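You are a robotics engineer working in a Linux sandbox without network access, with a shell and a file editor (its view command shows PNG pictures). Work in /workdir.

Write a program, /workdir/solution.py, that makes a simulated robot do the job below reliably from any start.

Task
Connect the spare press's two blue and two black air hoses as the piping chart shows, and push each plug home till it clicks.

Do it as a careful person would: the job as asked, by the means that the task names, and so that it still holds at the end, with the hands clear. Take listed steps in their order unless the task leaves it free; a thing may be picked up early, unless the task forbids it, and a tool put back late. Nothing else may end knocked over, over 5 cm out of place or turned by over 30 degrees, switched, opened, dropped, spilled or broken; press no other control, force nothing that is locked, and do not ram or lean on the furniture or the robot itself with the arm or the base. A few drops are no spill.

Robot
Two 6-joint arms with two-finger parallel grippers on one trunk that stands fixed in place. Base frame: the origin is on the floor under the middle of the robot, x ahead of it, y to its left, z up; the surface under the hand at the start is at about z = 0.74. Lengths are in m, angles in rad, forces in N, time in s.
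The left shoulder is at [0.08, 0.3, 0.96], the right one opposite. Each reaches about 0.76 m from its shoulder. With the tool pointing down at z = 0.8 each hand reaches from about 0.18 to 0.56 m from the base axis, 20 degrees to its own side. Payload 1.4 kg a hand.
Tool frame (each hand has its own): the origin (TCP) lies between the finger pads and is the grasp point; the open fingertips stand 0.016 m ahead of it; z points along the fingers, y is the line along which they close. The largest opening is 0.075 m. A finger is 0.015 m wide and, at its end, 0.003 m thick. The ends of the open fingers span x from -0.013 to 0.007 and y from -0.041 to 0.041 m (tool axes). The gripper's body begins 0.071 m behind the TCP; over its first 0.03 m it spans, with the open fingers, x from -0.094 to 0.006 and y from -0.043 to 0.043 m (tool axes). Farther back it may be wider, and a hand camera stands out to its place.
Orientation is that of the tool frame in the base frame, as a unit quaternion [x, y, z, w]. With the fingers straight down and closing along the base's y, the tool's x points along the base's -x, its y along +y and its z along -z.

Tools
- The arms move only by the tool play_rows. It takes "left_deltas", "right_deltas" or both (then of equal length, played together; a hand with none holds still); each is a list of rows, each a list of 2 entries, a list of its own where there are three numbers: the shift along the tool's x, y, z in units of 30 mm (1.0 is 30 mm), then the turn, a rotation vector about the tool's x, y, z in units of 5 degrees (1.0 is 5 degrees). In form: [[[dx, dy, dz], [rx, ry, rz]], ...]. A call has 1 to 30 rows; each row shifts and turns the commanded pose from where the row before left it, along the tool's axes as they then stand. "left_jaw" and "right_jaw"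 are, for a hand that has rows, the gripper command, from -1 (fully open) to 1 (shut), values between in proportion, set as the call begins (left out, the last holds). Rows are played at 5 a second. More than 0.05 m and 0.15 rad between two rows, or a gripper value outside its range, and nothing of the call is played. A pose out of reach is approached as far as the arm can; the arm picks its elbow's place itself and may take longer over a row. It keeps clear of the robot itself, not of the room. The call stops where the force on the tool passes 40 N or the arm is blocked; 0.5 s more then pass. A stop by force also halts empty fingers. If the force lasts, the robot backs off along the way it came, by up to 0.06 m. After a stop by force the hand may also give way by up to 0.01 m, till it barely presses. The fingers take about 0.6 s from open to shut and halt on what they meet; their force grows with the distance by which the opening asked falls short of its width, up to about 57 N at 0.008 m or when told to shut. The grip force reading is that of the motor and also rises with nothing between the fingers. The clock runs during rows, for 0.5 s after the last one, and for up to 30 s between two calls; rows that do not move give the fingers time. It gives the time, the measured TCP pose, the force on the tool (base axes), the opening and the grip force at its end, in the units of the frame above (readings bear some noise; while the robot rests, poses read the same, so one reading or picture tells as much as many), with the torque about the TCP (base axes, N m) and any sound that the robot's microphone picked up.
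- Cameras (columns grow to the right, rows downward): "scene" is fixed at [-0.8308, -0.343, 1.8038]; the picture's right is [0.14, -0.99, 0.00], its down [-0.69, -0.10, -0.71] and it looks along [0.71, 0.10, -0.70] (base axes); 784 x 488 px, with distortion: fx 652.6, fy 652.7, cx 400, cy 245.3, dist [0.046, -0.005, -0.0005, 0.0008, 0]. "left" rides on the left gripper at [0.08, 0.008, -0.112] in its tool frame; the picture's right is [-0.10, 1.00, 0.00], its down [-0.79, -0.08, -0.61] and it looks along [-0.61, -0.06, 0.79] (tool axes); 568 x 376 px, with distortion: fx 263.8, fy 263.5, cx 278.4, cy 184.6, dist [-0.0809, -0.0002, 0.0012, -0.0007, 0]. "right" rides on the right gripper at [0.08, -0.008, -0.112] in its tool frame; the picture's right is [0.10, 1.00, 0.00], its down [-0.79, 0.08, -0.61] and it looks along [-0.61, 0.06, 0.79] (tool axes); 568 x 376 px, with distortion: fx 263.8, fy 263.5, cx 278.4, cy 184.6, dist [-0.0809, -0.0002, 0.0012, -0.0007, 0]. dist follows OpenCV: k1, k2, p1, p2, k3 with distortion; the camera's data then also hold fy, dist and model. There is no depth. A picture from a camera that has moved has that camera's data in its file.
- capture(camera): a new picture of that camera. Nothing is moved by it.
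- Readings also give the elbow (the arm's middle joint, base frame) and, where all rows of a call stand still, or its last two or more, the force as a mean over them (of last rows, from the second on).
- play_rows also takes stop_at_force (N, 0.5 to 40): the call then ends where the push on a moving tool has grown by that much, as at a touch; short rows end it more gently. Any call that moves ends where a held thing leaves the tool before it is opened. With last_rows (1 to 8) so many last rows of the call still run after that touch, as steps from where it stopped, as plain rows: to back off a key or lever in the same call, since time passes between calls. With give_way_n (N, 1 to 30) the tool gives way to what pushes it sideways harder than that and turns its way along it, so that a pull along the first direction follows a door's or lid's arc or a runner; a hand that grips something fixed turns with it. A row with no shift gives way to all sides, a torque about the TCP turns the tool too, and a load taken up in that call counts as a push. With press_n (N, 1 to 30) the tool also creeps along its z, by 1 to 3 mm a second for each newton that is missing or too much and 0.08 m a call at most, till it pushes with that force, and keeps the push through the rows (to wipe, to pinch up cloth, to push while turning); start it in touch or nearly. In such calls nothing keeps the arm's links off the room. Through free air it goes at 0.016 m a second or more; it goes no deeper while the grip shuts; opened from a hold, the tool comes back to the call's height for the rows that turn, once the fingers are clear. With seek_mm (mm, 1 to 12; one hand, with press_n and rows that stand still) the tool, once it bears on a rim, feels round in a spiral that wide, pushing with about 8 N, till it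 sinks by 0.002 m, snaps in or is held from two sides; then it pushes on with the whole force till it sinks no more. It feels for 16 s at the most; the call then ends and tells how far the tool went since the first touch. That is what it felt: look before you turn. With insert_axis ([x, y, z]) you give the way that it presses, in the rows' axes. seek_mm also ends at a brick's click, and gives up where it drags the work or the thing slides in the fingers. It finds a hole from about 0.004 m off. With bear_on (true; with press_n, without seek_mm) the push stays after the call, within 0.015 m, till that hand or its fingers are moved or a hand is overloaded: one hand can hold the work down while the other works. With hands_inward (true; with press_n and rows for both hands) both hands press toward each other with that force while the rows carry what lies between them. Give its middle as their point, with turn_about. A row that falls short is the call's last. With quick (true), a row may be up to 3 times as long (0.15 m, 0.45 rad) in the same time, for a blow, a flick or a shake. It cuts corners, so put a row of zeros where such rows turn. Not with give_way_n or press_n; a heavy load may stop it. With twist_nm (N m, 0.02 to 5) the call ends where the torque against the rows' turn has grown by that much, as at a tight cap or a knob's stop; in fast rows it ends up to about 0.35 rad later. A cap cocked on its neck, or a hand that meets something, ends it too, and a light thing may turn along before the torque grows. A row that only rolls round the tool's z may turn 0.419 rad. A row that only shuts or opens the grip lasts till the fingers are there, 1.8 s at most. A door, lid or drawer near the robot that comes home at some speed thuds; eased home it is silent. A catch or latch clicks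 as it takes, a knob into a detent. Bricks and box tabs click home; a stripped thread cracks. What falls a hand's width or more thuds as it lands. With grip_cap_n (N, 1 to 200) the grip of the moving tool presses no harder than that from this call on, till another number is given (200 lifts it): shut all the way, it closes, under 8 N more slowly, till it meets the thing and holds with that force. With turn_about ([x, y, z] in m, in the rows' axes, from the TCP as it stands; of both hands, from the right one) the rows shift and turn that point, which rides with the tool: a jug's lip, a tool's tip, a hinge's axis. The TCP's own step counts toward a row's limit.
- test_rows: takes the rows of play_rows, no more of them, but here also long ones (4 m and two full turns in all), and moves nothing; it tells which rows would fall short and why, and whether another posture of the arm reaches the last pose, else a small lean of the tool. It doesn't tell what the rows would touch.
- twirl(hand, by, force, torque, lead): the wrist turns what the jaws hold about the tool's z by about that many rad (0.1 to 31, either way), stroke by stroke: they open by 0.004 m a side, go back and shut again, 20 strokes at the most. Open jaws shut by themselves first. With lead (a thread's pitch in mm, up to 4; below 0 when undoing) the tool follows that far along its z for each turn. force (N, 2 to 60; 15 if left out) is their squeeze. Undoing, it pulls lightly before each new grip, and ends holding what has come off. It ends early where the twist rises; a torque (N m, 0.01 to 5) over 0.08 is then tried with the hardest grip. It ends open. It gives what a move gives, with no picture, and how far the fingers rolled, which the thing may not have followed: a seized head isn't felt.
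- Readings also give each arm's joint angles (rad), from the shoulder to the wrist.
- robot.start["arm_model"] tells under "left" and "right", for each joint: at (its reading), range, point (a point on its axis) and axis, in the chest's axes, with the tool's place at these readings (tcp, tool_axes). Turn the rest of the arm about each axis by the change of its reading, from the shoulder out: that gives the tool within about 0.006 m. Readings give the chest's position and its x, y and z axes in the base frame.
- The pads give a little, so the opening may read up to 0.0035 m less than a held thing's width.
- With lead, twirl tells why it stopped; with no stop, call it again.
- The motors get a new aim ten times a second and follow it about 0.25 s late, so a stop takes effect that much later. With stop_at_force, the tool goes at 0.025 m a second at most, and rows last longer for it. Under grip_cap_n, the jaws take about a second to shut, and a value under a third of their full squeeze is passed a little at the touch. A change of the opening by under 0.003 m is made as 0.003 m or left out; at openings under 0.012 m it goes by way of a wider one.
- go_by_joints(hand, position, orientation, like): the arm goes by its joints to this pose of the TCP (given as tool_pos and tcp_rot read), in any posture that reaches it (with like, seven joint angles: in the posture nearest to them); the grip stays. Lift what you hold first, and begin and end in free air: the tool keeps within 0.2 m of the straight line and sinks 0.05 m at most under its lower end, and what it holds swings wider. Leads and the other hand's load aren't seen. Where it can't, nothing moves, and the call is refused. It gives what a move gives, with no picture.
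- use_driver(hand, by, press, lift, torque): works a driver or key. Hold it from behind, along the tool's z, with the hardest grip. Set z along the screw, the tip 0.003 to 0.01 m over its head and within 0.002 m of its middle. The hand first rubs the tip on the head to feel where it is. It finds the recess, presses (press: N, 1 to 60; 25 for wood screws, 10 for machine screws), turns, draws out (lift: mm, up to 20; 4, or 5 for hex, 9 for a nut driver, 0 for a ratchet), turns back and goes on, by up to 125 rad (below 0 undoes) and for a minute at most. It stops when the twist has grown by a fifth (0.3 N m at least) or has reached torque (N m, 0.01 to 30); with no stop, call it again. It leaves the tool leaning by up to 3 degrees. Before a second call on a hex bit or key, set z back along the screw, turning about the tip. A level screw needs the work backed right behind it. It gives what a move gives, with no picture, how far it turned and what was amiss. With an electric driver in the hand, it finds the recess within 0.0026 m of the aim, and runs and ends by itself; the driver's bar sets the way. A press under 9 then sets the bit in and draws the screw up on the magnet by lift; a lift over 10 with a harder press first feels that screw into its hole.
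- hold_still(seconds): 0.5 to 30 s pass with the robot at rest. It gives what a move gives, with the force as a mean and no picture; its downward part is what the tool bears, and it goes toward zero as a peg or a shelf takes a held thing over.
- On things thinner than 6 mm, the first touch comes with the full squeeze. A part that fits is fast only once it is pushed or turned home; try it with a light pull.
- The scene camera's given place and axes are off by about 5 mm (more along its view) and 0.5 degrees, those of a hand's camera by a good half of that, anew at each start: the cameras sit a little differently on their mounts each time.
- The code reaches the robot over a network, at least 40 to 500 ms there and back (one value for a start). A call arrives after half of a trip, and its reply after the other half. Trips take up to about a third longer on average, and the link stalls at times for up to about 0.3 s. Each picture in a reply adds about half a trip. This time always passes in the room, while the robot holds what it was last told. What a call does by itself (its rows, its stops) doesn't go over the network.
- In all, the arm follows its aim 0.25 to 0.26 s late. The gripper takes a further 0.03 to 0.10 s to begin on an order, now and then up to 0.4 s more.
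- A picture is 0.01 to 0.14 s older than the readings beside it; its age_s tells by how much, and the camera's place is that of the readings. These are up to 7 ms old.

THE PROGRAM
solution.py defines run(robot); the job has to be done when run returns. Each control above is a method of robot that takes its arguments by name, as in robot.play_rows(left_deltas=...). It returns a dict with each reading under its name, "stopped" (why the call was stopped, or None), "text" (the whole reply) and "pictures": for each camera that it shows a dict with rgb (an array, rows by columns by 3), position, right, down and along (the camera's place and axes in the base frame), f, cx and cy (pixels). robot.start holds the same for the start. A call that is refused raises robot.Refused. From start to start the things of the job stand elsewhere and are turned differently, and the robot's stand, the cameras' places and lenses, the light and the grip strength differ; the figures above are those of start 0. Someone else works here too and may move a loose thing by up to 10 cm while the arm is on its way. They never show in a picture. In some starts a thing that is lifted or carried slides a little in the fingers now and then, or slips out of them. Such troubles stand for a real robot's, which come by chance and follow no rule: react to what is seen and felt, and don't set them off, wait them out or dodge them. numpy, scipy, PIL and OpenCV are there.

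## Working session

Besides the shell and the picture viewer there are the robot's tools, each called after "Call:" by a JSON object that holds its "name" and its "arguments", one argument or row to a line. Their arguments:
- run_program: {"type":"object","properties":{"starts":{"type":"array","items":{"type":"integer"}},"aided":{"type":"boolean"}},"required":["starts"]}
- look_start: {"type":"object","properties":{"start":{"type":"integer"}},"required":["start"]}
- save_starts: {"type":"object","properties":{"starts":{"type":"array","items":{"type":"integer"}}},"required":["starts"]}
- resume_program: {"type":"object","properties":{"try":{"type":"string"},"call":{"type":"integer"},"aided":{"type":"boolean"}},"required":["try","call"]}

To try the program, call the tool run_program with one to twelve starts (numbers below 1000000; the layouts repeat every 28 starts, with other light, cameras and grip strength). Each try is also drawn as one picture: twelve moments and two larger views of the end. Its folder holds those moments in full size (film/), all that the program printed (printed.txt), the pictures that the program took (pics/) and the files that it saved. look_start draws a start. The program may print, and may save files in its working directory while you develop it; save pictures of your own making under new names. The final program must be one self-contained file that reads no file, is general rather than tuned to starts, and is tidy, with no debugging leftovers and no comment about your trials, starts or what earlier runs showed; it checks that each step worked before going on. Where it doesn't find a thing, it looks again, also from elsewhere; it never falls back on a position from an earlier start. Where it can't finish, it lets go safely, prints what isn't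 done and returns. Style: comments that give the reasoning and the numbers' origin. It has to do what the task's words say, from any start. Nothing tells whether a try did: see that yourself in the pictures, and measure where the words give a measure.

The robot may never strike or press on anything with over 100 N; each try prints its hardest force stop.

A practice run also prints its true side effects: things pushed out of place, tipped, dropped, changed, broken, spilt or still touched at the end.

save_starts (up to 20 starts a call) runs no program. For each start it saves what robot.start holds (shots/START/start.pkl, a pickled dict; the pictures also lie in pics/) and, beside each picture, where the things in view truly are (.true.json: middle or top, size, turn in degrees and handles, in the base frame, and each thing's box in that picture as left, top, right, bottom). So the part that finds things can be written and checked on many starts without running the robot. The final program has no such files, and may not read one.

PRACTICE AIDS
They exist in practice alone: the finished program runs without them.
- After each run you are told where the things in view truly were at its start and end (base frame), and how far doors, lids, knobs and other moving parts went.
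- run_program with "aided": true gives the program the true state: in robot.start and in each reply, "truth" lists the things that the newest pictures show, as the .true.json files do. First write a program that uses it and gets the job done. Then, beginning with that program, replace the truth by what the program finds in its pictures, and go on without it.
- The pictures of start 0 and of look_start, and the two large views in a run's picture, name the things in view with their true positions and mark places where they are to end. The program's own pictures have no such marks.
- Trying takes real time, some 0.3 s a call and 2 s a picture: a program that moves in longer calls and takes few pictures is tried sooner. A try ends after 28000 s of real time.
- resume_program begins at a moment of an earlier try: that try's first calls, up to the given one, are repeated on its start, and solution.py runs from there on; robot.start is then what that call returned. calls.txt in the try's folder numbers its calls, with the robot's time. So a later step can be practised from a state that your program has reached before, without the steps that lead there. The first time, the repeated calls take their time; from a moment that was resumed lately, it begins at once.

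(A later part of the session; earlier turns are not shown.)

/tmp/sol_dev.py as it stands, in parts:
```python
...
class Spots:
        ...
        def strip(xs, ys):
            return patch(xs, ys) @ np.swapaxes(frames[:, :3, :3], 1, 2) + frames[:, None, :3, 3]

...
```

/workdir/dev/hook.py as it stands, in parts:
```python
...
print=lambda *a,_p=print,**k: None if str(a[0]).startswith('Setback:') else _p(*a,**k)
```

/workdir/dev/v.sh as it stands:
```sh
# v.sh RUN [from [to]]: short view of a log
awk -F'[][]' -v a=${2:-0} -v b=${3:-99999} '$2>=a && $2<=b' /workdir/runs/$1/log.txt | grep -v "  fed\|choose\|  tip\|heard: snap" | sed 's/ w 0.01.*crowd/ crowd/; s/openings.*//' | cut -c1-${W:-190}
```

```bash
cd /workdir && awk -F'[][]' '$2>=225 && $2<=600' runs/048_start24/log.txt | grep -av "scan\|choose" | cut -c1-175
```

```text
[226]   tip [  1.  -11.5  -0.9] [-0. -0.]   true [  2.1 -12.1   3.9] dir [ 0. -0.] press [508.  30.]
[230]   tip [ 0.2 -6.6  0.1] [-0. -0.]   true [ 0.9 -7.8  4.9] dir [ 0. -0.] press [508.  30.]
[234]   tip [-0.3 -7.8 -2.2] [ 0. -1.]   true [ 0.7 -8.8  2.9] dir [ 0. -0.] press [508.  30.]
[238]   tip [-1.1 -2.5  1.3] [-0.  0.]   true [-0.3 -3.5  6.2] dir [0. 1.] press [508.  30.]
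[246]   fed [ 0.4  2.6 -1.5]
[248]   tip [ 0.2  3.  -1.3] [-0. -1.]   true [0.8 2.4 3.2] dir [0. 1.] press [508.  30.]
[250]   tip [ 0.2  6.2 -1.9] [-0.  1.]   true [1.3 4.5 4.3] dir [3. 4.] press [509.  30.]
[251]   tip [-0.   6.2 -2. ] [0. 1.]   true [1.3 4.5 4.3] dir [3. 4.] press [509.  30.]
[253]   tip [ 0.2  7.  -2.6] [0. 1.]   true [1.8 5.4 4. ] dir [4. 6.] press [509.  30.]
[255]   tip [ 0.2  7.4 -2.7] [0. 1.]   true [2.4 6.3 4. ] dir [5. 6.] press [509.  30.]
[257]   tip [ 0.2  7.7 -2.7] [0. 0.]   true [2.4 6.3 4. ] dir [5. 6.] press [509.  30.]
[259]   tip [ 0.2  7.8 -2.8] [0. 0.]   true [2.4 6.3 4. ] dir [5. 6.] press [509.  30.]
[261]   tip [ 0.3  7.8 -3. ] [-0. -2.]   true [1.5 5.5 3.3] dir [3. 4.] press [509.  30.]
[263]    > ['heard: snap']
[264]   pushes 4:4.5/-0 11:9.1/-0 15:7.8/-3 16:7.4/-3 18:7.9/-3 19:7.9/-3 21:5.7/-4B 22:71.6/9
[279] take black (245,-352,-130) right flip 0 pitch 12 roll 0 crowd 0.06
[299]  held [-11.6  -0.1  12.9] tilt 4.5 true (6, 0.787) w 0.0123 bias [ 1.6 -0.  -1.5] faces [ 15. -15.] crowd 0.01
[299] seat 4
[303]   tip [  2.3 -13.6  57.5] [-0. -0.]   true [  2.8 -18.4  61.6] dir [2. 2.] press [544.  32.]
[305]   tip [ -0.5 -10.4  25. ] [-0.  1.]   true [  0.6 -14.1  28.9] dir [3. 3.] press [544.  32.]
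[307]   tip [ -0.3 -12.1  -0.6] [ 0. -0.]   true [ -0.1 -16.    3.6] dir [3. 2.] press [544.  32.]
[311]   tip [-1.5 -5.9 -3.6] [-0. -0.]   true [-1.  -9.3  0.6] dir [2. 2.] press [544.  32.]
[315]   tip [ 0.7 -7.1 -4.4] [ 0. -1.]   true [  0.8 -10.   -0.4] dir [2. 2.] press [544.  32.]
[319]   tip [ 0.3 -4.  -1.9] [-0. -0.]   true [ 0.6 -7.8  2.6] dir [2. 2.] press [544.  32.]
[327]   fed [ 0.4  3.2 -1. ]
[329]   tip [0.  3.2 1.1] [-0. -1.]   true [ 0.5 -0.2  5.2] dir [2. 1.] press [544.  32.]
[331]   tip [-0.4  6.7 -8.3] [-0.  0.]   true [1.7 1.5 1.4] dir [ 9. 16.] press [544.  32.]
[332]   tip [-0.3  6.7 -8.4] [-0.  0.]   true [1.7 1.5 1.4] dir [ 9. 16.] press [544.  32.]
[332]   pushes 4:4.6/0 11:9.1/-8
[335] SETBACK the plug does not go into port 4 ['run', 'work', 'step', 'bring', 'seat'] openings [0.0202, 0.0123]
[336] lay (359,-159,-60) (False,)
[347]   touch True [ 0.7  0.6 -4.2]
[367] take black (362,-158,-66) right flip 0 pitch 12 roll 0 crowd 0.21
[383]   touch True [ 1.   0.4 -3.2]
[387]  held [-12.1  -0.1  13.2] tilt -0.8 true (-1, 0.777) w 0.0123 bias [-0.3  0.   0.3] faces [ 15. -15.] crowd 0.00
[387] seat 4
[390]   tip [  3.2 -11.3  48.6] [ 0. -1.]   true [  3.4 -13.3  49.9] dir [ 1. -0.] press [544.  32.]
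[392]   tip [  1.5 -10.5  24.5] [0. 0.]   true [  1.9 -12.6  26.2] dir [2. 1.] press [544.  32.]
[394]   tip [  1.6 -11.9  -2.3] [ 0. -0.]   true [  1.2 -13.5  -0.8] dir [1. 1.] press [544.  32.]
[398]   tip [-0.9 -3.3  1. ] [0. 0.]   true [-0.5 -5.2  2.2] dir [2. 1.] press [544.  32.]
[402]   tip [-0.8 -3.5 -0. ] [0. 0.]   true [-1.2 -6.1  2.2] dir [1. 1.] press [544.  32.]
[406]   tip [-0.2 -5.8 -3.5] [-0. -1.]   true [ 0.3 -7.8 -2.1] dir [ 1. -0.] press [544.  32.]
[413]   fed [-0.1  2.2 -0.1]
[415]   tip [-0.5  1.9  0.6] [-0. -1.]   true [-0.2 -0.2  0.9] dir [-0. -3.] press [544.  32.]
[417]   tip [-0.4  6.3 -2.4] [-0.  1.]   true [0.8 4.2 1. ] dir [4. 6.] press [544.  32.]
[418]   tip [-0.3  6.3 -2.4] [-0.  1.]   true [0.8 4.2 1. ] dir [4. 6.] press [544.  32.]
[420]   tip [-0.3  6.9 -3.6] [-0.  1.]   true [1.2 4.  0.7] dir [5. 8.] press [544.  32.]
[422]   tip [-0.1  6.9 -4. ] [-0.  0.]   true [1.5 4.  1. ] dir [6. 9.] press [544.  32.]
[422]   pushes 4:3.0/0 11:8.5/-2 15:7.1/-4 16:7.0/-4
[425] SETBACK the plug does not go into port 4 ['run', 'work', 'step', 'bring', 'seat'] openings [0.0202, 0.0123]
[426] lay (359,-159,-59) (False,)
[454] take black (360,-157,-64) right flip 0 pitch 6 roll 0 crowd 0.07
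[473]  held [-11.    0.1  11.3] tilt -2.8 true (-3, 0.777) w 0.0123 bias [ 0.6 -0.  -0.6] faces [ 15. -15.] crowd 0.00
[473] seat 4
[476]   tip [  1.4 -13.3  48.5] [-0. -1.]   true [  1.9 -17.   49.9] dir [ 1. -0.] press [544.  32.]
[478]   tip [  0.2 -12.3  17.5] [-0. -0.]   true [  1.2 -14.5  19.2] dir [2. 1.] press [544.  32.]
[480]   tip [ -0.9 -11.1   1.7] [-0.  0.]   true [ -0.7 -13.7   3.2] dir [2. 1.] press [544.  32.]
[484]   tip [-0.5 -3.5 -1.8] [0. 0.]   true [ 0.1 -6.5  0.2] dir [2. 1.] press [544.  32.]
[488]   tip [-0.1 -4.7 -0.2] [-0. -0.]   true [ 0.1 -6.5  2.2] dir [2. 1.] press [544.  32.]
[490]   fed [-0.3 -2.6  0.3]
[492]   tip [-1.   2.8  0.6] [-0.  1.]   true [-0.4  0.2  2.6] dir [2. 2.] press [544.  32.]
[494]   tip [-0.6  6.6 -1.8] [-0.  1.]   true [0.8 4.2 0.9] dir [4. 3.] press [544.  32.]
[495]   tip [-0.6  6.7 -1.8] [-0.  1.]   true [0.8 4.2 0.9] dir [4. 3.] press [544.  32.]
[497]   tip [-0.6  7.4 -3.4] [-0.  0.]   true [1.5 4.1 1.3] dir [6. 7.] press [544.  32.]
[499]   tip [-0.6  7.6 -3.9] [-0. -0.]   true [1.5 4.  1.7] dir [6. 8.] press [544.  32.]
[501]   tip [-0.6  7.6 -4.2] [-0. -0.]   true [1.8 3.9 1. ] dir [7. 9.] press [544.  32.]
[501]   pushes 4:3.9/1 11:9.3/-1 15:8.0/-4 16:7.4/-4 18:7.9/-4
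[504] SETBACK the plug does not go into port 4 ['run', 'work', 'step', 'bring', 'seat'] openings [0.0202, 0.0123]
[505] lay (359,-160,-60) (False,)
[534] take black (359,-159,-68) right flip 0 pitch 18 roll 0 crowd 0.02
[552]  held [-5.8 -0.  12.8] tilt -2.8 true (-4, 0.78) w 0.0123 bias [ 0.7  0.  -0.5] faces [ 15. -15.] crowd 0.00
[552] seat 4
[555]   SLID [  0.  -20.3   0.3   2.1   0.2   3.1]
[555]   tip [  3.7 -10.2  54.9] [-1. 19.]   true [  3.3 -14.6  45.6] dir [-1. -1.] press [544.  32.]
[557]   SLID [ 0.  12.8  0.3 -1.2  0.1 -2. ]
[557]   tip [ -0.8 -11.3  23.2] [ -1. -11.]   true [ -3.8 -16.2  21.7] dir [ -9. -18.] press [544.  32.]
[559]   tip [  4.2 -10.6  -7.1] [ 0. -0.]   true [  3.  -13.9  -8.9] dir [-3. -8.] press [544.  32.]
[563]   tip [ 1.3 -5.1  0.2] [-0. -0.]   true [ 0.4 -9.6 -1.5] dir [-3. -7.] press [544.  32.]
[567]   tip [-0.1 -3.9  0.4] [-0.  0.]   true [-1.1 -7.9 -1.5] dir [-3. -7.] press [544.  32.]
[573]   fed [-1.7  4.6 -0.8]
[575]   tip [-1.3  4.  -0.5] [-0. -1.]   true [-2.2  0.  -1.9] dir [-3. -8.] press [544.  32.]
[577]   tip [-0.4  7.3  2.4] [-0.  1.]   true [-2.   3.3  0.8] dir [-3. -6.] press [544.  32.]
[578]   tip [-0.5  7.3  2.4] [-0.  1.]   true [-2.   3.3  0.8] dir [-3. -6.] press [544.  32.]
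[580]   tip [-0.4  9.   2.2] [-0.  1.]   true [-1.6  4.2  0.8] dir [-3. -6.] press [544.  32.]
[582]   tip [-0.3  9.5  1.5] [-0.  1.]   true [-0.9  5.2  0.5] dir [-2. -4.] press [544.  32.]
[583]    > ['heard: snap']
[583]   pushes 4:6.3/0 11:10.6/3 15:9.3/3 16:9.7/1 18:13.4/0
[600] take black (-347,91,-25) left flip 0 pitch 12 roll 0 crowd 0.35
```

```bash
cd /workdir && cat > dev/pushes.py <<'E'
import sys,re
for r in sys.argv[1:]:
    print('==',r);port=None;tips=[];snap=False
    for l in open(f'/workdir/runs/{r}/log.txt',errors='ignore'):
        if '] take' in l: tk=' '.join(l.split()[4:5]+l.split()[8:9]);port=None
        if '] seat' in l: port=l.split('seat')[1].strip()
        if '  fed' in l: tips=[];snap=False
        if '  tip' in l and 'true' in l:
            v=[float(x) for x in re.findall(r'-?\d+\.?\d*',l.split('tip')[1])];tips.append('%.0f'%v[9])
        if 'snap' in l: snap=True
        if 'pushes' in l and port:
            print(l.split()[0],tk[0],tk.split()[-1],port.replace('IGHT ','').replace('EFT ',''),'SNAP' if snap else '----',' '.join(x.split(':')[0]+'/'+x.split('/')[1] for x in l.split()[2:]),'| last',l.split()[-1].split(':')[1].split('/')[0],'| pitch',' '.join(tips[:2]+tips[3:]));tips=[];snap=False
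E
python3 dev/pushes.py 048_start{18,24,14,8,12,21}
```

```text
== 048_start18
[310] r 12 RB ---- 4/-1 11/-1 15/-2 16/-2 18/-3 19/-3 21/11 | last 49.0 | pitch -1 -6 -7 -8 -9 -11 18
[409] r 12 RB SNAP 4/-1 11/-1 15/-0 16/-2 18/-1 19/-1 | last 10.9 | pitch -2 -4 -5 -4 -4
[498] r 12 4 ---- 4/0 11/1 15/3 | last 21.3 | pitch -1 -1 -1
[619] r 6 4 SNAP 4/-1 11/0 15/1 15/-1 | last 12.4 | pitch 1 1 0
[769] r 12 LB SNAP 4/-0 11/-1 15/-1 16/-1 | last 11.5 | pitch -1 -0 -0
[824] r 12 3 SNAP 4/0 11/1 15/-0 16/1 | last 11.7 | pitch -2 -2 -2
[941] r 12 LA SNAP 4/-0 11/3 15/-0 16/-1 18/4 | last 33.7 | pitch 2 4 4 4
[1001] r 12 1 SNAP 4/-1 11/1 15/0 16/0 | last 10.3 | pitch -2 -1 -1
[1321] r 6 RA SNAP 4/0 11/1 15/-0 16/1 | last 10.5 | pitch -1 1 2
[1380] r 12 2 SNAP 4/-1 11/-1 15/-2 16/-1 | last 11.6 | pitch -1 -0 1
== 048_start24
[264] r 12 RB SNAP 4/-0 11/-0 15/-3 16/-3 18/-3 19/-3 21/-4B 22/9 | last 71.6 | pitch 1 4 6 6 6 6 4
[332] r 12 4 ---- 4/0 11/-8 | last 9.1 | pitch 1 16
[422] r 12 4 ---- 4/0 11/-2 15/-4 16/-4 | last 7.0 | pitch -3 6 8 9
[501] r 6 4 ---- 4/1 11/-1 15/-4 16/-4 18/-4 | last 7.9 | pitch 2 3 7 8 9
[583] r 18 4 SNAP 4/0 11/3 15/3 16/1 18/0 | last 13.4 | pitch -8 -6 -6 -4
[649] l 12 LB SNAP 4/-1 11/-1 15/-3 16/-3 18/-2 19/-0 | last 15.5 | pitch 1 5 7 7 7
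[756] l 12 3 ---- 4/-1 11/0 15/-3 16/-3 18/-3 19/-3 21/-3 22/-4 24/-4 | last 6.7 | pitch 2 8 8 8 8 8 9 10 12
[825] l 12 3 ---- 4/1 11/-0 | last 12.6 | pitch -2 -4
[995] l 12 LA SNAP 4/0 11/1 15/0 16/0 | last 12.2 | pitch -0 -0 4
[1089] l 12 1 SNAP 4/2 11/2 15/-1 16/-2 18/-2 19/-0 | last 10.9 | pitch 3 4 6 6 7
[1324] r 24 3 SNAP 4/0 11/-1 15/-3 16/-2 18/-3 | last 17.7 | pitch -6 -6 -6 -5
[1481] r 6 RA SNAP 4/1 11/-0 15/-3 16/-3 18/0 | last 15.5 | pitch -1 3 7 7
[1545] r 12 2 ---- 4/-2 11/-1 | last 9.8 | pitch -0 -1
[1625] r 12 2 SNAP 4/-0 11/0 15/-0 16/-0 | last 10.9 | pitch -3 -2 -1
== 048_start14
[472] r 12 RB SNAP 4/-0 11/0 15/-0 16/-0 | last 10.6 | pitch -0 2 2
[530] r 12 4 ---- 4/-1 11/-0 15/-0 | last 11.7 | pitch 2 2 2
[607] r 12 4 ---- 4/-1 11/-0 | last 9.6 | pitch 4 4
[681] r 12 4 SNAP 4/-1 11/-0 15/-1 16/0 | last 14.7 | pitch 3 3 3
[965] r 12 LA ---- 4/1 11/-0 15/-1 16/-1 18/-2 19/0 19/-2 21/0 21/-3 22/-4 | last 29.4 | pitch -0 5 6 8 11 6 10 7 13 20
[1074] r 6 LA ---- 4/-1 11/-1 15/-2 16/-3 18/-3 19/-2 19/-4 | last 6.9 | pitch 3 5 8 11 13 10 15
[1158] r 12 LA SNAP 4/-0 11/-0 15/-0 16/-1 18/1 | last 14.7 | pitch 2 4 4 5
[1274] r 18 1 SNAP 4/0 11/1 15/0 16/0 | last 9.5 | pitch 2 3 3
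[1412] r 12 LB SNAP 4/-1 11/-1 15/-1 16/-1 | last 12.2 | pitch -1 1 1
[1477] r 12 3 SNAP 4/-1 11/-0 15/-1 16/-1 18/1 | last 10.6 | pitch 3 5 5 5
[1776] r 12 RA SNAP 4/-0 11/-0 15/-0 16/-0 18/1 19/5 | last 41.1 | pitch 2 3 3 2 -1
[1891] r 12 2 SNAP 4/-0 11/0 15/-1 16/0 | last 11.3 | pitch 1 -1 -1
== 048_start8
[184] r 12 RB SNAP 4/2 11/1 15/-1 16/-2 18/-0 | last 11.2 | pitch -3 -1 4 6
[297] r 12 4 SNAP 4/1 11/0 15/-2 16/-2 18/-2 19/-0 | last 10.8 | pitch -1 3 6 6 7
[433] l 12 LB SNAP 4/-1 11/-1 15/-1 16/-1 | last 11.3 | pitch -1 -2 -2
[530] l 12 3 SNAP 4/-1 11/-1 15/-2 16/-2 18/-1 | last 11.7 | pitch -1 -4 -4 -4
[748] l 12 LA SNAP 4/-1 11/0 15/-2 16/-2 18/-1 | last 13.3 | pitch 1 3 6 6
[815] l 12 1 SNAP 4/-0 11/0 15/-1 16/-1 18/-0 | last 10.3 | pitch 2 4 4 4
[928] r 12 RA SNAP 4/-0 11/0 15/-1 16/-1 | last 9.9 | pitch -2 -3 -3
[1006] r 12 2 ---- 4/-1 11/-2 | last 10.4 | pitch -1 -6
[1117] r 18 2 SNAP 4/1 11/2 15/0 16/0 | last 10.3 | pitch 2 1 0
== 048_start12
[185] r 6 RB SNAP 4/0 11/0 15/-1 16/-0 | last 10.2 | pitch 2 3 3
[242] r 12 4 SNAP 4/0 11/-0 15/-0 16/-0 | last 10.8 | pitch -1 -0 -0
[363] r 18 LB SNAP 4/-0 11/1 15/-1 16/0 | last 10.9 | pitch -0 2 2
[425] r 12 3 SNAP 4/-1 11/0 15/-0 16/-1 | last 11.1 | pitch -2 -2 -1
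[599] r 12 LA SNAP 4/0 11/1 15/-1 16/-1 18/1 | last 15.2 | pitch -2 -7 -7 -7
[704] r 12 1 SNAP 4/0 11/1 15/-0 16/0 | last 10.6 | pitch 0 -2 -2
[775] r 12 RA SNAP 4/1 11/1 15/0 16/0 | last 10.8 | pitch -2 -1 -1
[839] r 0 2 ---- 4/0 11/2 15/2 16/3 18/3 19/4B | last 2.8 | pitch -2 -4 -7 -10 -8 -13
[917] r 12 2 SNAP 4/-0 11/-0 15/-1 16/-1 | last 11.6 | pitch -1 1 1
== 048_start21
[236] l 12 RB ---- 4/-1 11/-1 15/-1 16/-1 18/-0 19/1 21/1 22/2 22/2B 24/2B 24/2B 25/6B | last 12.5 | pitch -13 -12 -13 -15 -16 -20 -21 -20 -21 -27 -29 -38
[331] l 12 RB SNAP 4/-1 11/-0 15/-1 16/-0 | last 10.7 | pitch 3 3 4
[393] l 12 4 SNAP 4/-0 11/0 15/-0 16/0 | last 12.3 | pitch -1 -0 -1
[452] l 12 LB SNAP 4/0 11/0 15/0 16/0 18/-0 | last 11.5 | pitch -0 2 2 3
[512] l 6 3 SNAP 4/-1 11/-0 15/-0 16/0 | last 10.0 | pitch 3 4 4
[822] l 12 LA SNAP 4/0 11/1 15/0 16/1 | last 13.5 | pitch 1 2 2
[879] l 6 1 SNAP 4/-1 11/-0 15/-1 16/-1 18/2 | last 10.2 | pitch 2 3 3 3
[1035] l 12 RA SNAP 4/-1 11/-0 15/-0 16/-0 18/3 | last 23.6 | pitch 3 3 3 2
```

```bash
cd /workdir && W=170 sh dev/v.sh 048_start21 880 1200 | grep -av "pushes\|touch"; cat dev/last.py | head -30; cat src/60_plan.py
```

```text
[895] scan u(236,-201,-179)0.4 u(262,-204,175)0.5
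[895] take blue (262,-204,175) left flip 0 pitch 6 roll 0 crowd 0.52
[898] SETBACK there is no room for the hand ['run', 'work', 'step', 'bring', 'take'] 
[922] scan u(234,-202,177)0.2 u(260,-205,173)0.3
[922] take blue (260,-205,173) left flip 0 pitch 0 roll 0 crowd 0.33
[939]  held [-12.4  -0.2   9. ] tilt -0.9 true (2, 0.786) crowd 0.09
[939] seat RIGHT A
[945]   SLID [-0.  -8.7  0.1 -1.2  0.4  1.9]
[947] SETBACK the plug sits badly in the fingers ['work', 'step', 'bring', 'seat', 'line_up'] 
[948] lay (319,-240,-165) (False,)
[981] scan u(234,-200,118)0.4 u(320,-236,-138)0.0
[981] take blue (320,-236,-138) left flip 0 pitch 12 roll 0 crowd 0.04
[1001]  held [-11.3   0.1  12.7] tilt -1.7 true (0, 0.787) crowd 0.00
[1001] seat RIGHT A
[1049] scan u(160,-197,151)0.6
[1069] scan u(157,-198,156)0.4
[1087] scan u(157,-198,156)0.5
[1108] scan u(157,-197,158)0.4
[1127] scan u(159,-199,158)0.5
[1144] scan u(160,-200,154)0.4
[1160] scan u(160,-198,154)0.8
[1160] take blue (184,-118,-49) left flip 0 pitch 24 roll 10 crowd 1.99
[1160]   PINCH 0.108
[1171]    > ["left hand out of reach, approached as far as the arm can: row 1 (row 1: the arm would meet the robot's body; short by 0.003 m and 0.017 rad)"]
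[1178]    > ['stopped in row 1 (left hand): the force on the tool passed its limit at 40 N (the readings are from after the stop); the commanded pose is now the mea']
[1178] SETBACK the fingers hold no hose, or more than one ['run', 'work', 'step', 'bring', 'pinch'] 
# last.py [c] RUN:n,n,a-b ...: montage of the pictures logged at those calls
exec(open('dev/lib.py').read())
args=sys.argv[1:];crop=args[0]=='c';args=args[crop:];ims=[];names=[]
for arg in args:
  run,ns=arg.split(':');L=log(run);idx=[]
  for t in ns.split(','):
    if '-' in t: a,b=map(int,t.split('-'));idx+=[i for i,e in enumerate(L) if a<=e['n']<=b]
    else: idx.append(max(i for i,e in enumerate(L) if e['n']<=int(t)))
  for i in idx:
    e=L[i];sh=Shot(dict(e['pic'],rgb=cv2.imdecode(e['png'],1)),e['pose'],e['opening']);s=2 if crop else 1;im=big(sh.rgb,s)
    if e.get('held') is not None:
        P=inverse(e['held'])@e['mount'];dots(im,sh.project(plug_edges(P[:3,3],'blue').point,P),s,r=6)
    ims.append(im[160:460,420:700] if crop else im);names.append('%s [%d]'%(run[-7:],e['n']))
cv2.imwrite('/tmp/a.png',montage(ims,4 if crop else 3,1 if crop else .72,names))


# ---------------------------------------------------------------- planning holds

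HOME = 0.01  # how deep the nose goes into a port
SEAT_PITCHES = np.array([12, 6, 18, 24, 0]) * DEG  # the best first
HOVER = 0.06  # from so high above its grip the camera sees a plug clear of the fingers
PULL = 0.19  # how far a plug is drawn to bring its hose out from under the press
REGRIP = 3.0  # the cost of one more grip; a finger that has to land on another hose costs about 1.5


def grip_frame(place, heading, flip, pitch, roll=0.0):
    """The tool's frame round a lying plug, with the fingertips on the table. With flip, the hand faces its hose.

    The fingers hold well back, or their slanting edges would meet the fitting before the plug is home.
    """
    behind = 3 * MM - 0.01 * pitch if flip else 0.012 - 0.006 * max(pitch, 0)
    p = place - behind * level(np.asarray(heading))
    p[..., 2] = TABLE + FINGERTIP * np.cos(pitch) + FINGER_BACK * np.abs(np.sin(pitch))
    return frame(attitude(heading + flip * np.pi, pitch, roll), p)


def usual_hold(flip, pitch):
    """A plug's frame in tool axes after such a grip."""
    place = np.array([0, 0, LYING_Z])
    return inverse(grip_frame(place, 0.0, flip, pitch)) @ frame(np.eye(3), place)


def port_frame(port, depth):
    """A plug's frame in the press's, with its tip that far inside the port."""
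    return frame(spin(2, np.pi / 2), mouth(port) + np.multiply.outer(np.asarray(depth) - TIP, [0, 1, 0]))


def shows_plug(shot, port, colour):
    """Whether the picture shows a plug of that colour home in the port; None if it doesn't show the place."""
    if shot.view is None:
        return None
    home, eye = port_frame(port, HOME), shot.view[:3, 3]
    collar = apply(home, patch((-15, -12.5, -10), (-2.5, 0, 2.5))) + unit((eye - home[:3, 3]) * [1, 0, 1]) * 5 * MM
    uv = shot.project(collar, shot.view)
    if (not shot.shows(uv).all() or np.linalg.norm(eye - home[:3, 3]) > 0.42 or hidden_by(PRESS_BOXES, collar, eye, 2 * MM).any()
            or hidden_by(PLATFORM[None], apply(shot.pose @ inverse(shot.view), collar), shot.pose[:3, 3], 0.01).any()):
        return None
    # At an empty port neither figure passes 0.3.
    return sample(shot.maps[colour], uv).mean() > 0.3 and fit_plug(shot, colour, shot.view, home, PINCHED, (2, 1.5))[1] > 0.3


def seat_room(bench, hand, port, pitch):
    """The hand's clearance while it seats a plug; below 0 if it can't."""
    held = usual_hold(0, pitch)
    poses = bench.press @ port_frame(port, [-0.005, 0]) @ inverse(held)
    q = bench.arms[hand].angles(poses[-1])
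    if joint_room(q) < 0.06:
        return -1
    aim = q + jacobian(hand, q, held[:3, 3]).T @ bench.press[:3, 1] * 22 / STIFFNESS
    return bench.clearance(hand, poses, 0.014, port).min() if joint_room(aim + [0, 0, 0.15, 0, 0, 0]) > 0.03 else -1


def seaters(bench, port):
    """The hands and pitches that can seat a plug in the port, each with a cost."""
    ways = {}
    for hand in SIDE:
        # Far from the shoulder and across its line, the wrist gives more under the push.
        offset = apply(inverse(bench.press), arm_base(hand)) - mouth(port)
        awkward = 3 * max(np.hypot(*offset[:2]) - 0.42, 0) + 0.4 * abs(offset[0] / np.hypot(*offset[:2]))
        for i, pitch in enumerate(SEAT_PITCHES):
            room = seat_room(bench, hand, port, pitch)
            if room > 0.001:
                plug = bench.press @ port_frame(port, 0)
                blind = behind_platform(plug, plug @ inverse(usual_hold(0, pitch)) @ bench.arms[hand].mount)
                ways[hand, pitch] = awkward + 0.1 * i + tightness(room) + 0.7 * blind
    return ways


def tightness(room):
    """A cost for coming that near to a fixture. The platform's place is known to about 5 mm."""
    return np.where(room > 0.001, 1.5 * rescale(room, 0.016, 0) ** 2, np.inf)


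def strain(q, slack):
    """A cost for joints that come within slack of their ends. Nearly stretched, the arm also sags and follows badly."""
    elbow = np.nan_to_num(q[..., 2])
    return np.where(elbow > 0.8, rescale(joint_room(q), slack, 0.05) + 2 * rescale(elbow, 1.2, 0.8), np.inf)


class Grip:
    """A way to take a plug."""

    def __init__(self, plug, hand, flip, pitch, roll):
        self.plug, self.hand, self.flip, self.pitch, self.roll = plug, hand, flip, pitch, roll

    def frame(self, pose, aside=0.0):
        return grip_frame(apply(pose, (0, aside, 0)), heading_of(pose[:3, 0]), self.flip, self.pitch, self.roll)


def grips_for(bench, plug):
    """Every way to take the plug that keeps the hand clear, with its cost."""
    opening, aside = plug.faces[0] - plug.faces[1], np.mean(plug.faces)
    for hand in SIDE:
        for flip in (0, 1):
            grips = [Grip(plug, hand, flip, pitch, roll) for pitch in (*SEAT_PITCHES, -10 * DEG)
                     for roll in (0.0, -10 * DEG, 10 * DEG)]
            poses = np.array([grip.frame(plug.pose, aside) for grip in grips])
            room = np.minimum(*(bench.clearance(hand, shifted(poses, z * UP), opening) for z in (0, HOVER)))
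            for grip, pose, cost in zip(grips, poses, tightness(room) + strain(bench.arms[hand].angles(poses), 0.25)):
                camera = pose @ bench.arms[hand].mount
                if np.isfinite(cost) and not behind_platform(plug.pose, shifted(camera, (HOVER - 0.01) * UP)):
                    yield grip, (cost + 1.5 * plug.crowding + 3 * abs(grip.roll) + abs(grip.pitch - SEAT_PITCHES[0])
                                 + 3 * (1 - plug.score) + 0.7 * behind_platform(plug.pose, camera) + bench.failures(grip))


class Spots:
    """Places and headings at which a plug may be laid down, each with a cost.

    A hose is like two stiff legs, 0.2 m long, with a weak spring between them. Let down from above, it comes
    to lie as a V of about 70 degrees, with its other leg on the side to which it bends.
    """

    def __init__(self, bench, bend, anchor=None):
        self.bench, self.bend, self.anchor = bench, bend, anchor
        u, v, turn = (a.ravel() for a in np.meshgrid(np.arange(-0.52, 0.53, 0.04), np.arange(-0.28, 0.17, 0.04),
                                                     np.arange(-180, 180, 15) * DEG))
        frames = bench.press @ frame(spin(2, turn + np.pi / 2), np.c_[u, v, np.full(len(u), LYING_Z - TABLE)])
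        mate = frame(spin(2, bend * 70 * DEG), (-0.13, bend * 0.19, 0))
        around, leg = patch((-35, 0, 35), (-30, 0, 30)), patch((-70, -115, -160, -205), (-15, 15))
        parts = [(around, 8, 8), (leg, 2, 5)]  # points, and the costs of finding a hose and of finding no room there
        if bend and anchor is None:
            parts += [(apply(mate, 1.5 * around), 2, 10), (apply(mate, leg), 1.5, 5)]
        table = np.maximum(bench.ground['table'], 0.6 * (1 - bench.ground['seen']))
        filled = cv2.morphologyEx(table, cv2.MORPH_CLOSE, np.ones((9, 9)))  # as it would be without hoses
        hoses, off = np.minimum(6 * blur(rescale(filled - table, 0.15, 0.6), 8), 1), 1 - blur(filled, 4)
        cost = np.zeros(len(u))
        for points, crossing, lost in parts:
            X = points @ np.swapaxes(frames[:, :3, :3], 1, 2) + frames[:, None, :3, 3]
            cost += (crossing * hoses[cells_of(X)] + lost * np.maximum(off[cells_of(X)], rescale(bench.room(X), 0.03, 0))).mean(1)
            if anchor is None:  # it touches down farther back, and what hangs over the table's edge stays there
                cost += lost * off[cells_of(X - 0.08 * frames[:, None, :3, 0])].max(1)
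        if anchor is not None:  # its bend has to stay about in front of that port
            bend_at = apply(bench.press, mouth(anchor) - [0, LEG, 0])
            cost += 40 * (np.linalg.norm(frames[:, :3, 3] - LEG * frames[:, :3, 0] - bend_at, axis=1) - 0.06).clip(0)
        keep = np.argsort(cost)[:2500]
        self.frames, self.cost, self.u, self.v, self.turn = frames[keep], cost[keep], u[keep], v[keep], turn[keep]
        self.known = {}

    def reach(self, hand, flip, pitch, sway=0.0, back=0.0):
        """The cost of having the hand round a plug at each spot, or that far back on its hose, if it is turned by up to sway."""
        if (hand, flip, pitch, sway, back) not in self.known:
            costs, along = [], self.frames[:, :3, 0]
            for turn in {-sway, sway}:
                poses = grip_frame(self.frames[:, :3, 3] - back * along, heading_of(along) + turn, flip, pitch)
                costs.append(tightness(self.bench.clearance(hand, poses, 0.03) - 0.015)
                             + strain(self.bench.arms[hand].angles(poses), 0.4))
            self.known[hand, flip, pitch, sway, back] = np.max(costs, axis=0)
        return self.known[hand, flip, pitch, sway, back]

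    def staging(self, port):
        """The cost of each spot as the one from which a plug is taken to the port."""
        side = np.sign(PORT_U[port])
        hands = {hand for hand, _ in seaters(self.bench, port)} or set(SIDE)
        cost = self.cost + np.min([self.reach(hand, 0, SEAT_PITCHES[0], 25 * DEG) for hand in hands], axis=0)
        if self.anchor is not None:
            return cost
        cost = cost + 0.4 * np.abs(self.turn) + 3 * np.abs(self.v + 0.06) + 3 * np.abs(side * self.u - 0.34)
        return np.where(side * self.u > 0.23, cost, np.inf)

    def best(self, grip, port):
        """Where to lay a plug held so, on its way to the port: a frame, and the cost with all further grips."""
        final, here = self.staging(port), self.reach(grip.hand, grip.flip, grip.pitch, 0, grip.plug.back)
        # Failing a staging spot, any spot will do from which another grip reaches one.
        onward = [self.cost + self.reach(hand, flip, SEAT_PITCHES[0], 25 * DEG) + REGRIP
                  + (self.reach(hand, flip, SEAT_PITCHES[0]) + final).min() for hand in SIDE for flip in (0, 1)]
        total, held = here + np.min([final, *onward], axis=0), self.frames @ frame(np.eye(3), (-grip.plug.back, 0, 0))
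        if self.anchor is not None:
            span = np.linalg.norm(held[:, :3, 3] - apply(self.bench.press, mouth(self.anchor)), axis=1)
            total[span > 0.03 + 0.85 * grip.plug.slack] = np.inf
        return held[total.argmin()], total.min() + REGRIP
```

```bash
cd /workdir && cat src/50_bench.py
```

```text
# ---------------------------------------------------------------- what stands where

SHOULDERS = np.array([[(0.06 - x, y - half, 0), (0.06 + x, y + half, top)] for y in (-0.3, 0.3)
                      for x, half, top in ((0.046, 0.048, 1.1), (0.03, 0.1, 0.885))])  # as test_rows has them
POSTS = np.array([[(-0.06, -0.06, 0), (0.06, 0.06, 2.0)], *SHOULDERS])  # these can't be passed overhead
# The chart stands somewhere within these, in the press's frame. It leans back at 54 degrees.
CHART_BOXES = np.array([[(-0.27, 0.07 + 0.72 * rise, 0), (0.27, 0.45, rise)] for rise in np.arange(0.015, 0.28, 0.025)])
CELL, CORNER, CELLS = 2.5 * MM, np.array([-0.6, -1.1]), (640, 880)
GRID = np.dstack([*np.moveaxis(CORNER + CELL * np.moveaxis(np.indices(CELLS), 0, -1), -1, 0), np.full(CELLS, LYING_Z)])
TRAVEL_Z = 0.85  # the fingertips then pass over seated plugs and all of the press but its knob


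def cells_of(X):
    i = np.clip((X[..., :2] - CORNER) / CELL + 0.5, 0, np.array(CELLS) - 1).astype(int)
    return i[..., 0], i[..., 1]


def behind_platform(plug, camera):
    """Whether the platform hides part of a plug at that frame from the camera, or nearly so."""
    return hidden_by(PLATFORM[None], apply(plug, patch((-16, 8), (-8, 8))), camera[:3, 3], 8 * MM).any()


def lowest_tip(pose, opening):
    """How high the lowest corner of the fingertips is."""
    return apply(pose, [(x, s * opening / 2, FINGERTIP) for x in (-0.007, FINGER_BACK) for s in (-1, 1)])[:, 2].min()


def hand_points(hand, poses, opening):
    """Points on the underside of the hand and its camera at these frames."""
    z = np.r_[16:-45:-6, -53, -62] * MM
    thick, far = (np.interp(-z, -FINGER[:, 0], FINGER[:, i]) for i in (1, 2))
    far = np.minimum(far, -0.0185 + 0.95 * z)  # the slanting edge as it collides is straight
    points = [np.c_[FINGER_BACK + (far - FINGER_BACK) * k, s * (opening / 2 + thick * (1 - 0.7 * k)), z]
              for s in (-1, 1) for k in (0, 0.5, 1)]
    points.append([(x, y, -0.071) for x in np.linspace(-0.094, 0.006, 5) for y in (-0.05, -0.025, 0, 0.025, 0.05)])
    ball = unit([(x, y, z) for x in (-1, 0, 1) for y in (-1, 0, 1) for z in (0, 1) if x or y or z])
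    points += [(0.084, 0, -0.117) + 0.022 * ball, [(0.03, 0, -0.11), (0.05, 0, -0.11)]]
    R, p = poses[..., :3, :3], poses[..., :3, 3]
    # A wrist motor sticks out on the side away from the shoulder.
    wrist = p - R @ WRIST_TO_TCP
    motor = wrist + 0.11 * level(heading_of(wrist - arm_base(hand))) - 0.04 * UP
    return np.concatenate([np.vstack(points) @ np.swapaxes(R, -1, -2) + p[..., None, :], motor[..., None, :]], -2)


def gaps_to(boxes, X):
    x, y, z = np.moveaxis(X.astype(np.float32), -1, 0)
    for low, high in np.float32(boxes):
        across, along = np.maximum(low[0] - x, x - high[0]), np.maximum(low[1] - y, y - high[1])
        yield np.hypot(across.clip(0), along.clip(0)) + np.maximum(across, along).clip(max=0), z - high[2]


def body_room(hand, q, opening):
    """How far the hand is from the robot's own body, which the robot judges by its readings."""
    points = hand_points(hand, tool_frame(hand, q), opening)
    return np.min([np.maximum(*gap) for gap in gaps_to([PLATFORM, *POSTS], points)], axis=(0, -1))


class Bench:
    """Keeps the press's place and both arms' joint offsets up to date from the pictures (a Kalman filter),
    and knows how high things stand everywhere."""

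    PRESS, ARM = slice(18, 21), {'left': slice(0, 9), 'right': slice(9, 18)}

    def __init__(self, robot):
        self.arms = {hand: Arm(robot, hand) for hand in SIDE}
        self.place = None  # x, y and yaw of the press
        unsure = np.r_[np.array([0.6, 0.9, 0.8, 3, 2, 3]) * DEG, np.array([3, 4, 2]) * MM]
        self.spread = np.diag(np.r_[unsure, unsure, 0.05, 0.05, 0.2] ** 2)
        self.plugged = set()
        self.chart = None  # the press's frame when it was found: the chart stands behind that
        self.loose, self.failed = [], []  # the plugs on the table, and the grips that have failed
        self.ground = {name: np.zeros(CELLS, np.float32) for name in ('seen', 'table', *COLOURS)}  # as last seen

    @property
    def press(self):
        return frame(spin(2, self.place[2]), (*self.place[:2], TABLE))

    def expect(self, arm):
        """The camera's frame relative to the press, and how that changes with the unknowns."""
        def view(change):
            x, y, yaw = self.place + change[self.PRESS]
            camera = arm.pose_with(arm.error + change[self.ARM[arm.hand]]) @ arm.mount
            return inverse(frame(spin(2, yaw), (x, y, TABLE))) @ camera
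        expected = view(np.zeros(21))
        return expected, np.array([untwist(inverse(expected) @ view(1e-5 * e)) for e in np.eye(21)]).T / 1e-5

    def learn(self, miss, H, noise):
        gain = self.spread @ H.T @ np.linalg.inv(H @ self.spread @ H.T + noise)
        change = gain @ miss
        self.spread -= gain @ H @ self.spread
        self.place = self.place + change[self.PRESS]
        for arm in self.arms.values():
            arm.error = arm.error + change[self.ARM[arm.hand]]

    def doubt_press(self, distance):
        self.spread[self.PRESS, self.PRESS] += np.diag([distance, distance, distance / 0.15]) ** 2

    def press_slid(self, port, distance):
        """Pushed at a port, the press turns about a point beyond its middle, as pictures of it show."""
        self.place = self.place + distance * np.r_[0.5 * self.press[:2, 1], np.sign(PORT_U[port]) / 0.4]
        self.doubt_press(0.003 + 0.3 * distance)

    def doubt_arm(self, arm):
        """The offsets change a little with the posture."""
        own = self.ARM[arm.hand]
        self.spread[own, own] += np.diag(np.array([0.02, 0.06, 0.06, 0.15, 0.15, 0.1, 0, 0, 0]) * DEG) ** 2

    def observe(self, arm, shot, search=False):
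        """Finds the press in the picture and learns from it. Returns the camera's frame relative to it, or None."""
        unmodelled, fit = spread_of(0.3 * DEG, 1.2 * MM), None
        if self.place is not None:
            expected, H = self.expect(arm)
            spread = H @ self.spread @ H.T + unmodelled
            fit = fit_press(shot, [expected], expected, 4 * spread, self.plugged)
            in_view = shot.shows(shot.project(PRESS_EDGES.point, expected)).mean()
            search |= in_view > 0.6 and not behind_platform(self.press, shot.pose) and np.linalg.norm(expected[:3, 3]) < 0.45
            if fit is None and in_view > 0.2:
                near = np.random.default_rng(0).multivariate_normal(np.zeros(6), 2 * spread + spread_of(DEG, 4 * MM), 1500)
                fit = fit_press(shot, climb(shot, expected @ twist(near), 30), expected, 25 * spread, self.plugged)
        if fit is None and search:
            starts = search_press(shot)
            fit = fit_press(shot, starts, starts[0], spread_of(5 * DEG, 0.03), self.plugged, 60) if len(starts) else None
            if fit is not None:
                press = shot.pose @ inverse(fit[0])
                if press[2, 2] < np.cos(12 * DEG) or abs(press[2, 3] - TABLE) > 0.05:
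                    return None
                self.place = np.r_[press[:2, 3], heading_of(press[:3, 0])]
                self.chart = self.press if self.chart is None else self.chart
                self.doubt_press(0.03)
        if fit is None:
            return None
        seen, noise = fit[0], np.linalg.inv(fit[1] + np.linalg.inv(spread_of(5 * DEG, 0.03))) + unmodelled
        expected, H = self.expect(arm)
        miss = untwist(inverse(expected) @ seen)
        if miss @ np.linalg.solve(H @ self.spread @ H.T + noise, miss) > 40:
            self.doubt_press(0.01)  # too far off for chance: it has been moved
        self.learn(miss, H, noise)
        shot.pose = arm.pose @ arm.mount
        return seen

    def touched_table(self, arm, surely):
        """Learns from fingertips that rest on the table; unless that is sure, they may rest on a hose."""
        def height(change):
            return lowest_tip(arm.pose_with(arm.error + change[self.ARM[arm.hand]]), arm.opening)
        now = height(np.zeros(21))
        H = np.array([[(height(1e-5 * e) - now) / 1e-5 for e in np.eye(21)]])
        self.doubt_arm(arm)
        if now - TABLE < (9 if surely else 2) * MM + 2 * np.sqrt(H @ self.spread @ H.T):
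            self.learn(np.array([TABLE - now]), H, np.eye(1) * (0.5 * MM) ** 2)

    def look(self, arm, search=False):
        shot = arm.look()
        shot.view = self.observe(arm, shot, search)
        if self.place is not None and arm.held is None:
            self.note_table(shot)
        return shot

    def in_sight(self, shot, X, pose=None):
        """Which points the picture shows, near enough and not behind the press or the platform."""
        pose = shot.pose if pose is None else pose
        eye, back = pose[:3, 3], inverse(self.press)
        seen = shot.shows(shot.project(X, pose)) & (np.linalg.norm(X - eye, axis=1) < min(0.52, 2.4 * (eye[2] - TABLE)))
        seen[seen] = ~hidden_by(PLATFORM[None], X[seen], eye, 4 * MM)
        seen[seen] = ~hidden_by(PRESS_BOXES[1:], apply(back, X[seen]), apply(back, eye), MM)
        return seen

    def note_table(self, shot):
        """Enters what lies on the table in this picture, in place of what was known there."""
        low, high = (cells_of(shot.pose[:3, 3] + d) for d in (-0.42, 0.42))
        window = np.s_[low[0]:high[0], low[1]:high[1]]
        places = GRID[window]
        seen = self.in_sight(shot, places.reshape(-1, 3)).reshape(places.shape[:2])
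        uv, ground = shot.project(places[seen]), {}
        for name in ('table', 'metal', *COLOURS):
            ground[name] = np.zeros(seen.shape, np.float32)
            ground[name][seen] = sample(shot.maps[name], uv)
        for name, known in self.ground.items():
            known[window][seen] = ground[name][seen] if name in ground else 1
        old = [plug for plug in self.loose if not self.in_sight(shot, apply(plug.pose, patch((-32, 0, 30), (-14, 14)))).all()
               and self.ground['table'][cells_of(apply(plug.pose, patch(range(-15, 11, 5), (-5, 0, 5))))].mean() < 0.85]
        # The platform's dark edge may look like a plug's collar.
        new = [plug for plug in spot_plugs(shot, places, ground)
               if not self.is_seated(shot, plug) and not behind_platform(plug.pose, shot.pose)]
        for plug in new:
            same = [other for other in old if other.colour == plug.colour and np.linalg.norm(other.place - plug.place) < 0.03]
            if same:
                old.remove(min(same, key=lambda other: np.linalg.norm(other.place - plug.place)))
        known, self.loose = old + sorted(new, key=lambda plug: plug.score), []
        for colour in COLOURS:  # where there seem to be too many, the newest and clearest are believed
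            count = sum(COLOUR_OF[port] == colour for port in PORT_U if port not in self.plugged)
            self.loose += [plug for plug in reversed(known) if plug.colour == colour][:count]

    def trace(self, plug):
        """Follows the plug's hose over the map, as the best of many smooth paths along its colour.

        Returns the path, and the side of the plug to which the hose bends: 1 for its left, -1 for its right.
        """
        likely = blur(np.maximum(self.ground[plug.colour], 0.25 * (1 - self.ground['table'])), 0.8).clip(0, 0.5)
        paths, start = apply(plug.pose, [[(-TIP, 0, 0)]]), heading_of(-plug.pose[:3, 0])
        headings, scores, turns = np.array([start]), np.zeros(1), np.arange(-28, 29, 7) * DEG
        for along in np.arange(0, HOSE_LENGTH, 0.008) / HOSE_LENGTH:
            parent, turn = np.repeat(np.arange(len(paths)), len(turns)), np.tile(turns, len(paths))
            headings = headings[parent] + turn
            ends = paths[parent, -1] + 0.008 * level(headings)
            stiffness = 0.3 if 0.35 < along < 0.65 else 3  # it bends mostly in the middle
            scores = scores[parent] + sample(likely, ((ends[:, :2] - CORNER) / CELL)[:, ::-1]) - stiffness * turn ** 2
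            order = np.argsort(-scores)
            _, first = np.unique(np.c_[(*cells_of(ends), np.rint(headings / 0.25))][order], axis=0, return_index=True)
            keep = order[np.sort(first)[:600]]
            paths, headings, scores = np.concatenate([paths[parent[keep]], ends[keep, None]], 1), headings[keep], scores[keep]
        best = np.argmax(scores + 2 * np.any([np.linalg.norm(paths[:, -1] - other.place, axis=1) < 0.03 for other in self.loose
                                              if other.colour == plug.colour and other is not plug], axis=0))
        return paths[best], 1 if headings[best] < start else -1

    def stretches(self, colour, path):
        """Places at which a hose can be pinched. The path begins at the plug that is to be moved by that."""
        for i in range(5, 33, 3):
            pose = frame(spin(2, heading_of(path[i - 2] - path[i + 2])), path[i])
            beside = apply(pose, patch(range(-24, 5, 4), (-17, -14, -11, -8, 8, 11, 14, 17)))
            if self.ground[colour][cells_of(path[i - 2:i + 3])].mean() > 0.2:
                yield Stretch(colour, pose, 0.008 * i, 4 * (1 - self.ground['table'][cells_of(beside)].mean()))

    def forget_hose(self, plug):
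        """Takes this plug's hose off the map, as it is about to be moved."""
        path, _ = self.trace(plug)
        gone = [other for other in self.loose if other is plug
                or other.colour == plug.colour and np.linalg.norm(other.place - path[-1]) < 0.03]
        self.loose = [other for other in self.loose if other not in gone]
        hose = np.zeros(CELLS, np.uint8)
        for X in (path, *(apply(other.pose, patch((-20, 20), (0,))) for other in gone)):
            cv2.polylines(hose, [np.c_[cells_of(X)][:, ::-1].astype(np.int32)], False, 1, 7)
        self.ground['table'][hose > 0], self.ground[plug.colour][hose > 0] = 1, 0

    def failures(self, grip):
        """A cost for trying again where a grip has failed, most of all in the same way."""
        return sum(1.5 + ((old.hand, old.flip) == (grip.hand, grip.flip)) + (old.pitch == grip.pitch) for old in self.failed
                   if np.linalg.norm(old.plug.place - grip.plug.place) < 0.015)

    def is_seated(self, shot, plug):
        """Whether what was taken for a plug on the table is one in a port, in the same line of sight."""
        eye = shot.pose[:3, 3]
        return any(np.linalg.norm(np.cross(apply(self.press, mouth(port) - [0, 0.01, 0]) - eye, unit(plug.place - eye))) < 0.012
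                   for port in self.plugged)

    def gaps(self, X, port=None):
        """For each box that the hands must keep off: how far the points lie beside it, and how far above its top.

        The fitting of the port that is being worked on is left out.
        """
        yield from gaps_to([PLATFORM], X)
        if self.place is not None:
            fittings = [[mouth(other) - [RING, 0.04 * (other in self.plugged), PORT_Z], mouth(other) + [RING, 0.013, RING]]
                        for other in PORT_U if other != port]
            yield from gaps_to([*PRESS_BOXES, *fittings], apply(inverse(self.press), X))
            yield from gaps_to(CHART_BOXES, apply(inverse(self.chart), X))

    def too_low(self, hand, poses, opening, margin):
        """By how much the hand at these frames has to rise to keep the margin; below 0 where it is clear."""
        return np.max([np.where(beside < margin, margin - above, -1).max(-1)
                       for beside, above in self.gaps(hand_points(hand, poses, opening))], axis=0)

    def room(self, X, port=None):
        """How far points are from the nearest fixture."""
        return np.min([np.maximum(*gap) for gap in self.gaps(X, port)], axis=0)

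    def clearance(self, hand, poses, opening, port=None):
        """How far the hand at these frames is from the nearest fixture; -1 where the arm can't reach."""
        kept, q = np.full(poses.shape[:-2], -1.0), self.arms[hand].angles(poses)
        reached = joint_room(q) > 0.05
        kept[reached] = np.minimum(self.room(hand_points(hand, poses[reached], opening), port).min(-1),
                                   body_room(hand, q[reached], opening))
        return kept

    def route(self, arm, start, goal, opening, height, lane=None):
        """Frames round the shoulder from above the start to above the goal, at that height at least.

        With lane, they keep that far in front of the press's middle while they pass it, and go round
        the platform rather than over it, where a carried hose would stay lying.
        """
        ends = np.array([polar(arm.hand, start), polar(arm.hand, goal)])
        way = np.linspace(*ends, int(np.abs((ends[1] - ends[0]) / [0.06, 0.02, 1, 0.12, 0.12, 0.12]).max()) + 3)
        if lane is not None:
            detours = np.arange(-0.3, 0.1, 0.005)
            tried = way[1:-1, None] + detours[:, None] * [0, 1, 0, 0, 0, 0]
            tried[..., 2] = np.maximum(tried[..., 2], height)
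            poses = from_polar(arm.hand, tried)
            u, v, _ = np.moveaxis(apply(inverse(self.press), poses[..., :3, 3]), -1, 0)
            cost = (np.abs(detours) + 3 * (v + lane - 2 * (np.abs(u) - 0.24).clip(0)).clip(0) + 30 * (0.215 - tried[..., 1]).clip(0)
                    + 10 * self.too_low(arm.hand, poses, opening, 0.018).clip(0))
            way[1:-1, 1] += detours[cost.argmin(1)]
        floor = way[:, 2] + self.too_low(arm.hand, from_polar(arm.hand, way), opening, 0.02 if lane is None else 0.01)
        way[:, 2] = np.maximum(way[:, 2], ndimage.maximum_filter1d(np.maximum(floor, height), 7))
        for _ in range(25):  # up there the arm reaches less far, and the wrist bends down less
            q = arm.angles(from_polar(arm.hand, way))
            way[:, 1] += 0.004 * (body_room(arm.hand, q, opening) < 0.004) - 0.01 * ~(q[:, 2] > JOINT_LOW[2] - 0.05)
            way[:, 4] += 2 * DEG * (q[:, 3] > JOINT_HIGH[3] - 0.06)
        return from_polar(arm.hand, way)

    def travel(self, arm, goal, opening=None, height=TRAVEL_Z, lane=None, step=0.04):
        """Takes the hand up, round its shoulder and down to the frame."""
        poses = self.route(arm, arm.pose, goal, max(arm.opening, opening or 0), height, lane)
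        if poses[0, 2, 3] > arm.pose[2, 3] + 0.005:
            # It rises straight at first, since the fingers may stand between things.
            clear = shifted(arm.pose, min(poses[0, 2, 3] - arm.pose[2, 3], 0.11) * UP)
            rise = np.array([between(arm.pose, clear, 0.25), between(arm.pose, clear, 0.6), between(clear, poses[0], 0.5)])
            arm.follow([*rise[~np.isnan(arm.angles(rise)).any(1)], poses[0]])
        arm.follow(poses[1:], step, opening)
        if poses[-1, 2, 3] > goal[2, 3] + 0.005:
            arm.settle(poses[-1], 0.004, tries=1)
            arm.follow([between(poses[-1], goal, 0.5), goal], 0.015)
        self.doubt_arm(arm)

    def park(self, arm):
        """Puts an arm out of the other's way, if it isn't."""
        if arm.pose[1, 3] * SIDE[arm.hand] < 0.26 or arm.pose[2, 3] < 0.93:
            self.travel(arm, from_polar(arm.hand, np.array([SIDE[arm.hand] * 15 * DEG, 0.23, 0.99, 0, 0, 0])))

    def use(self, hand):
        self.park(self.arms['left' if hand == 'right' else 'right'])
        return self.arms[hand]
```

```bash
cd /workdir && python3 dev/last.py 048_start21:895,981,1040-1049 && echo ok
```

```text
ok
```

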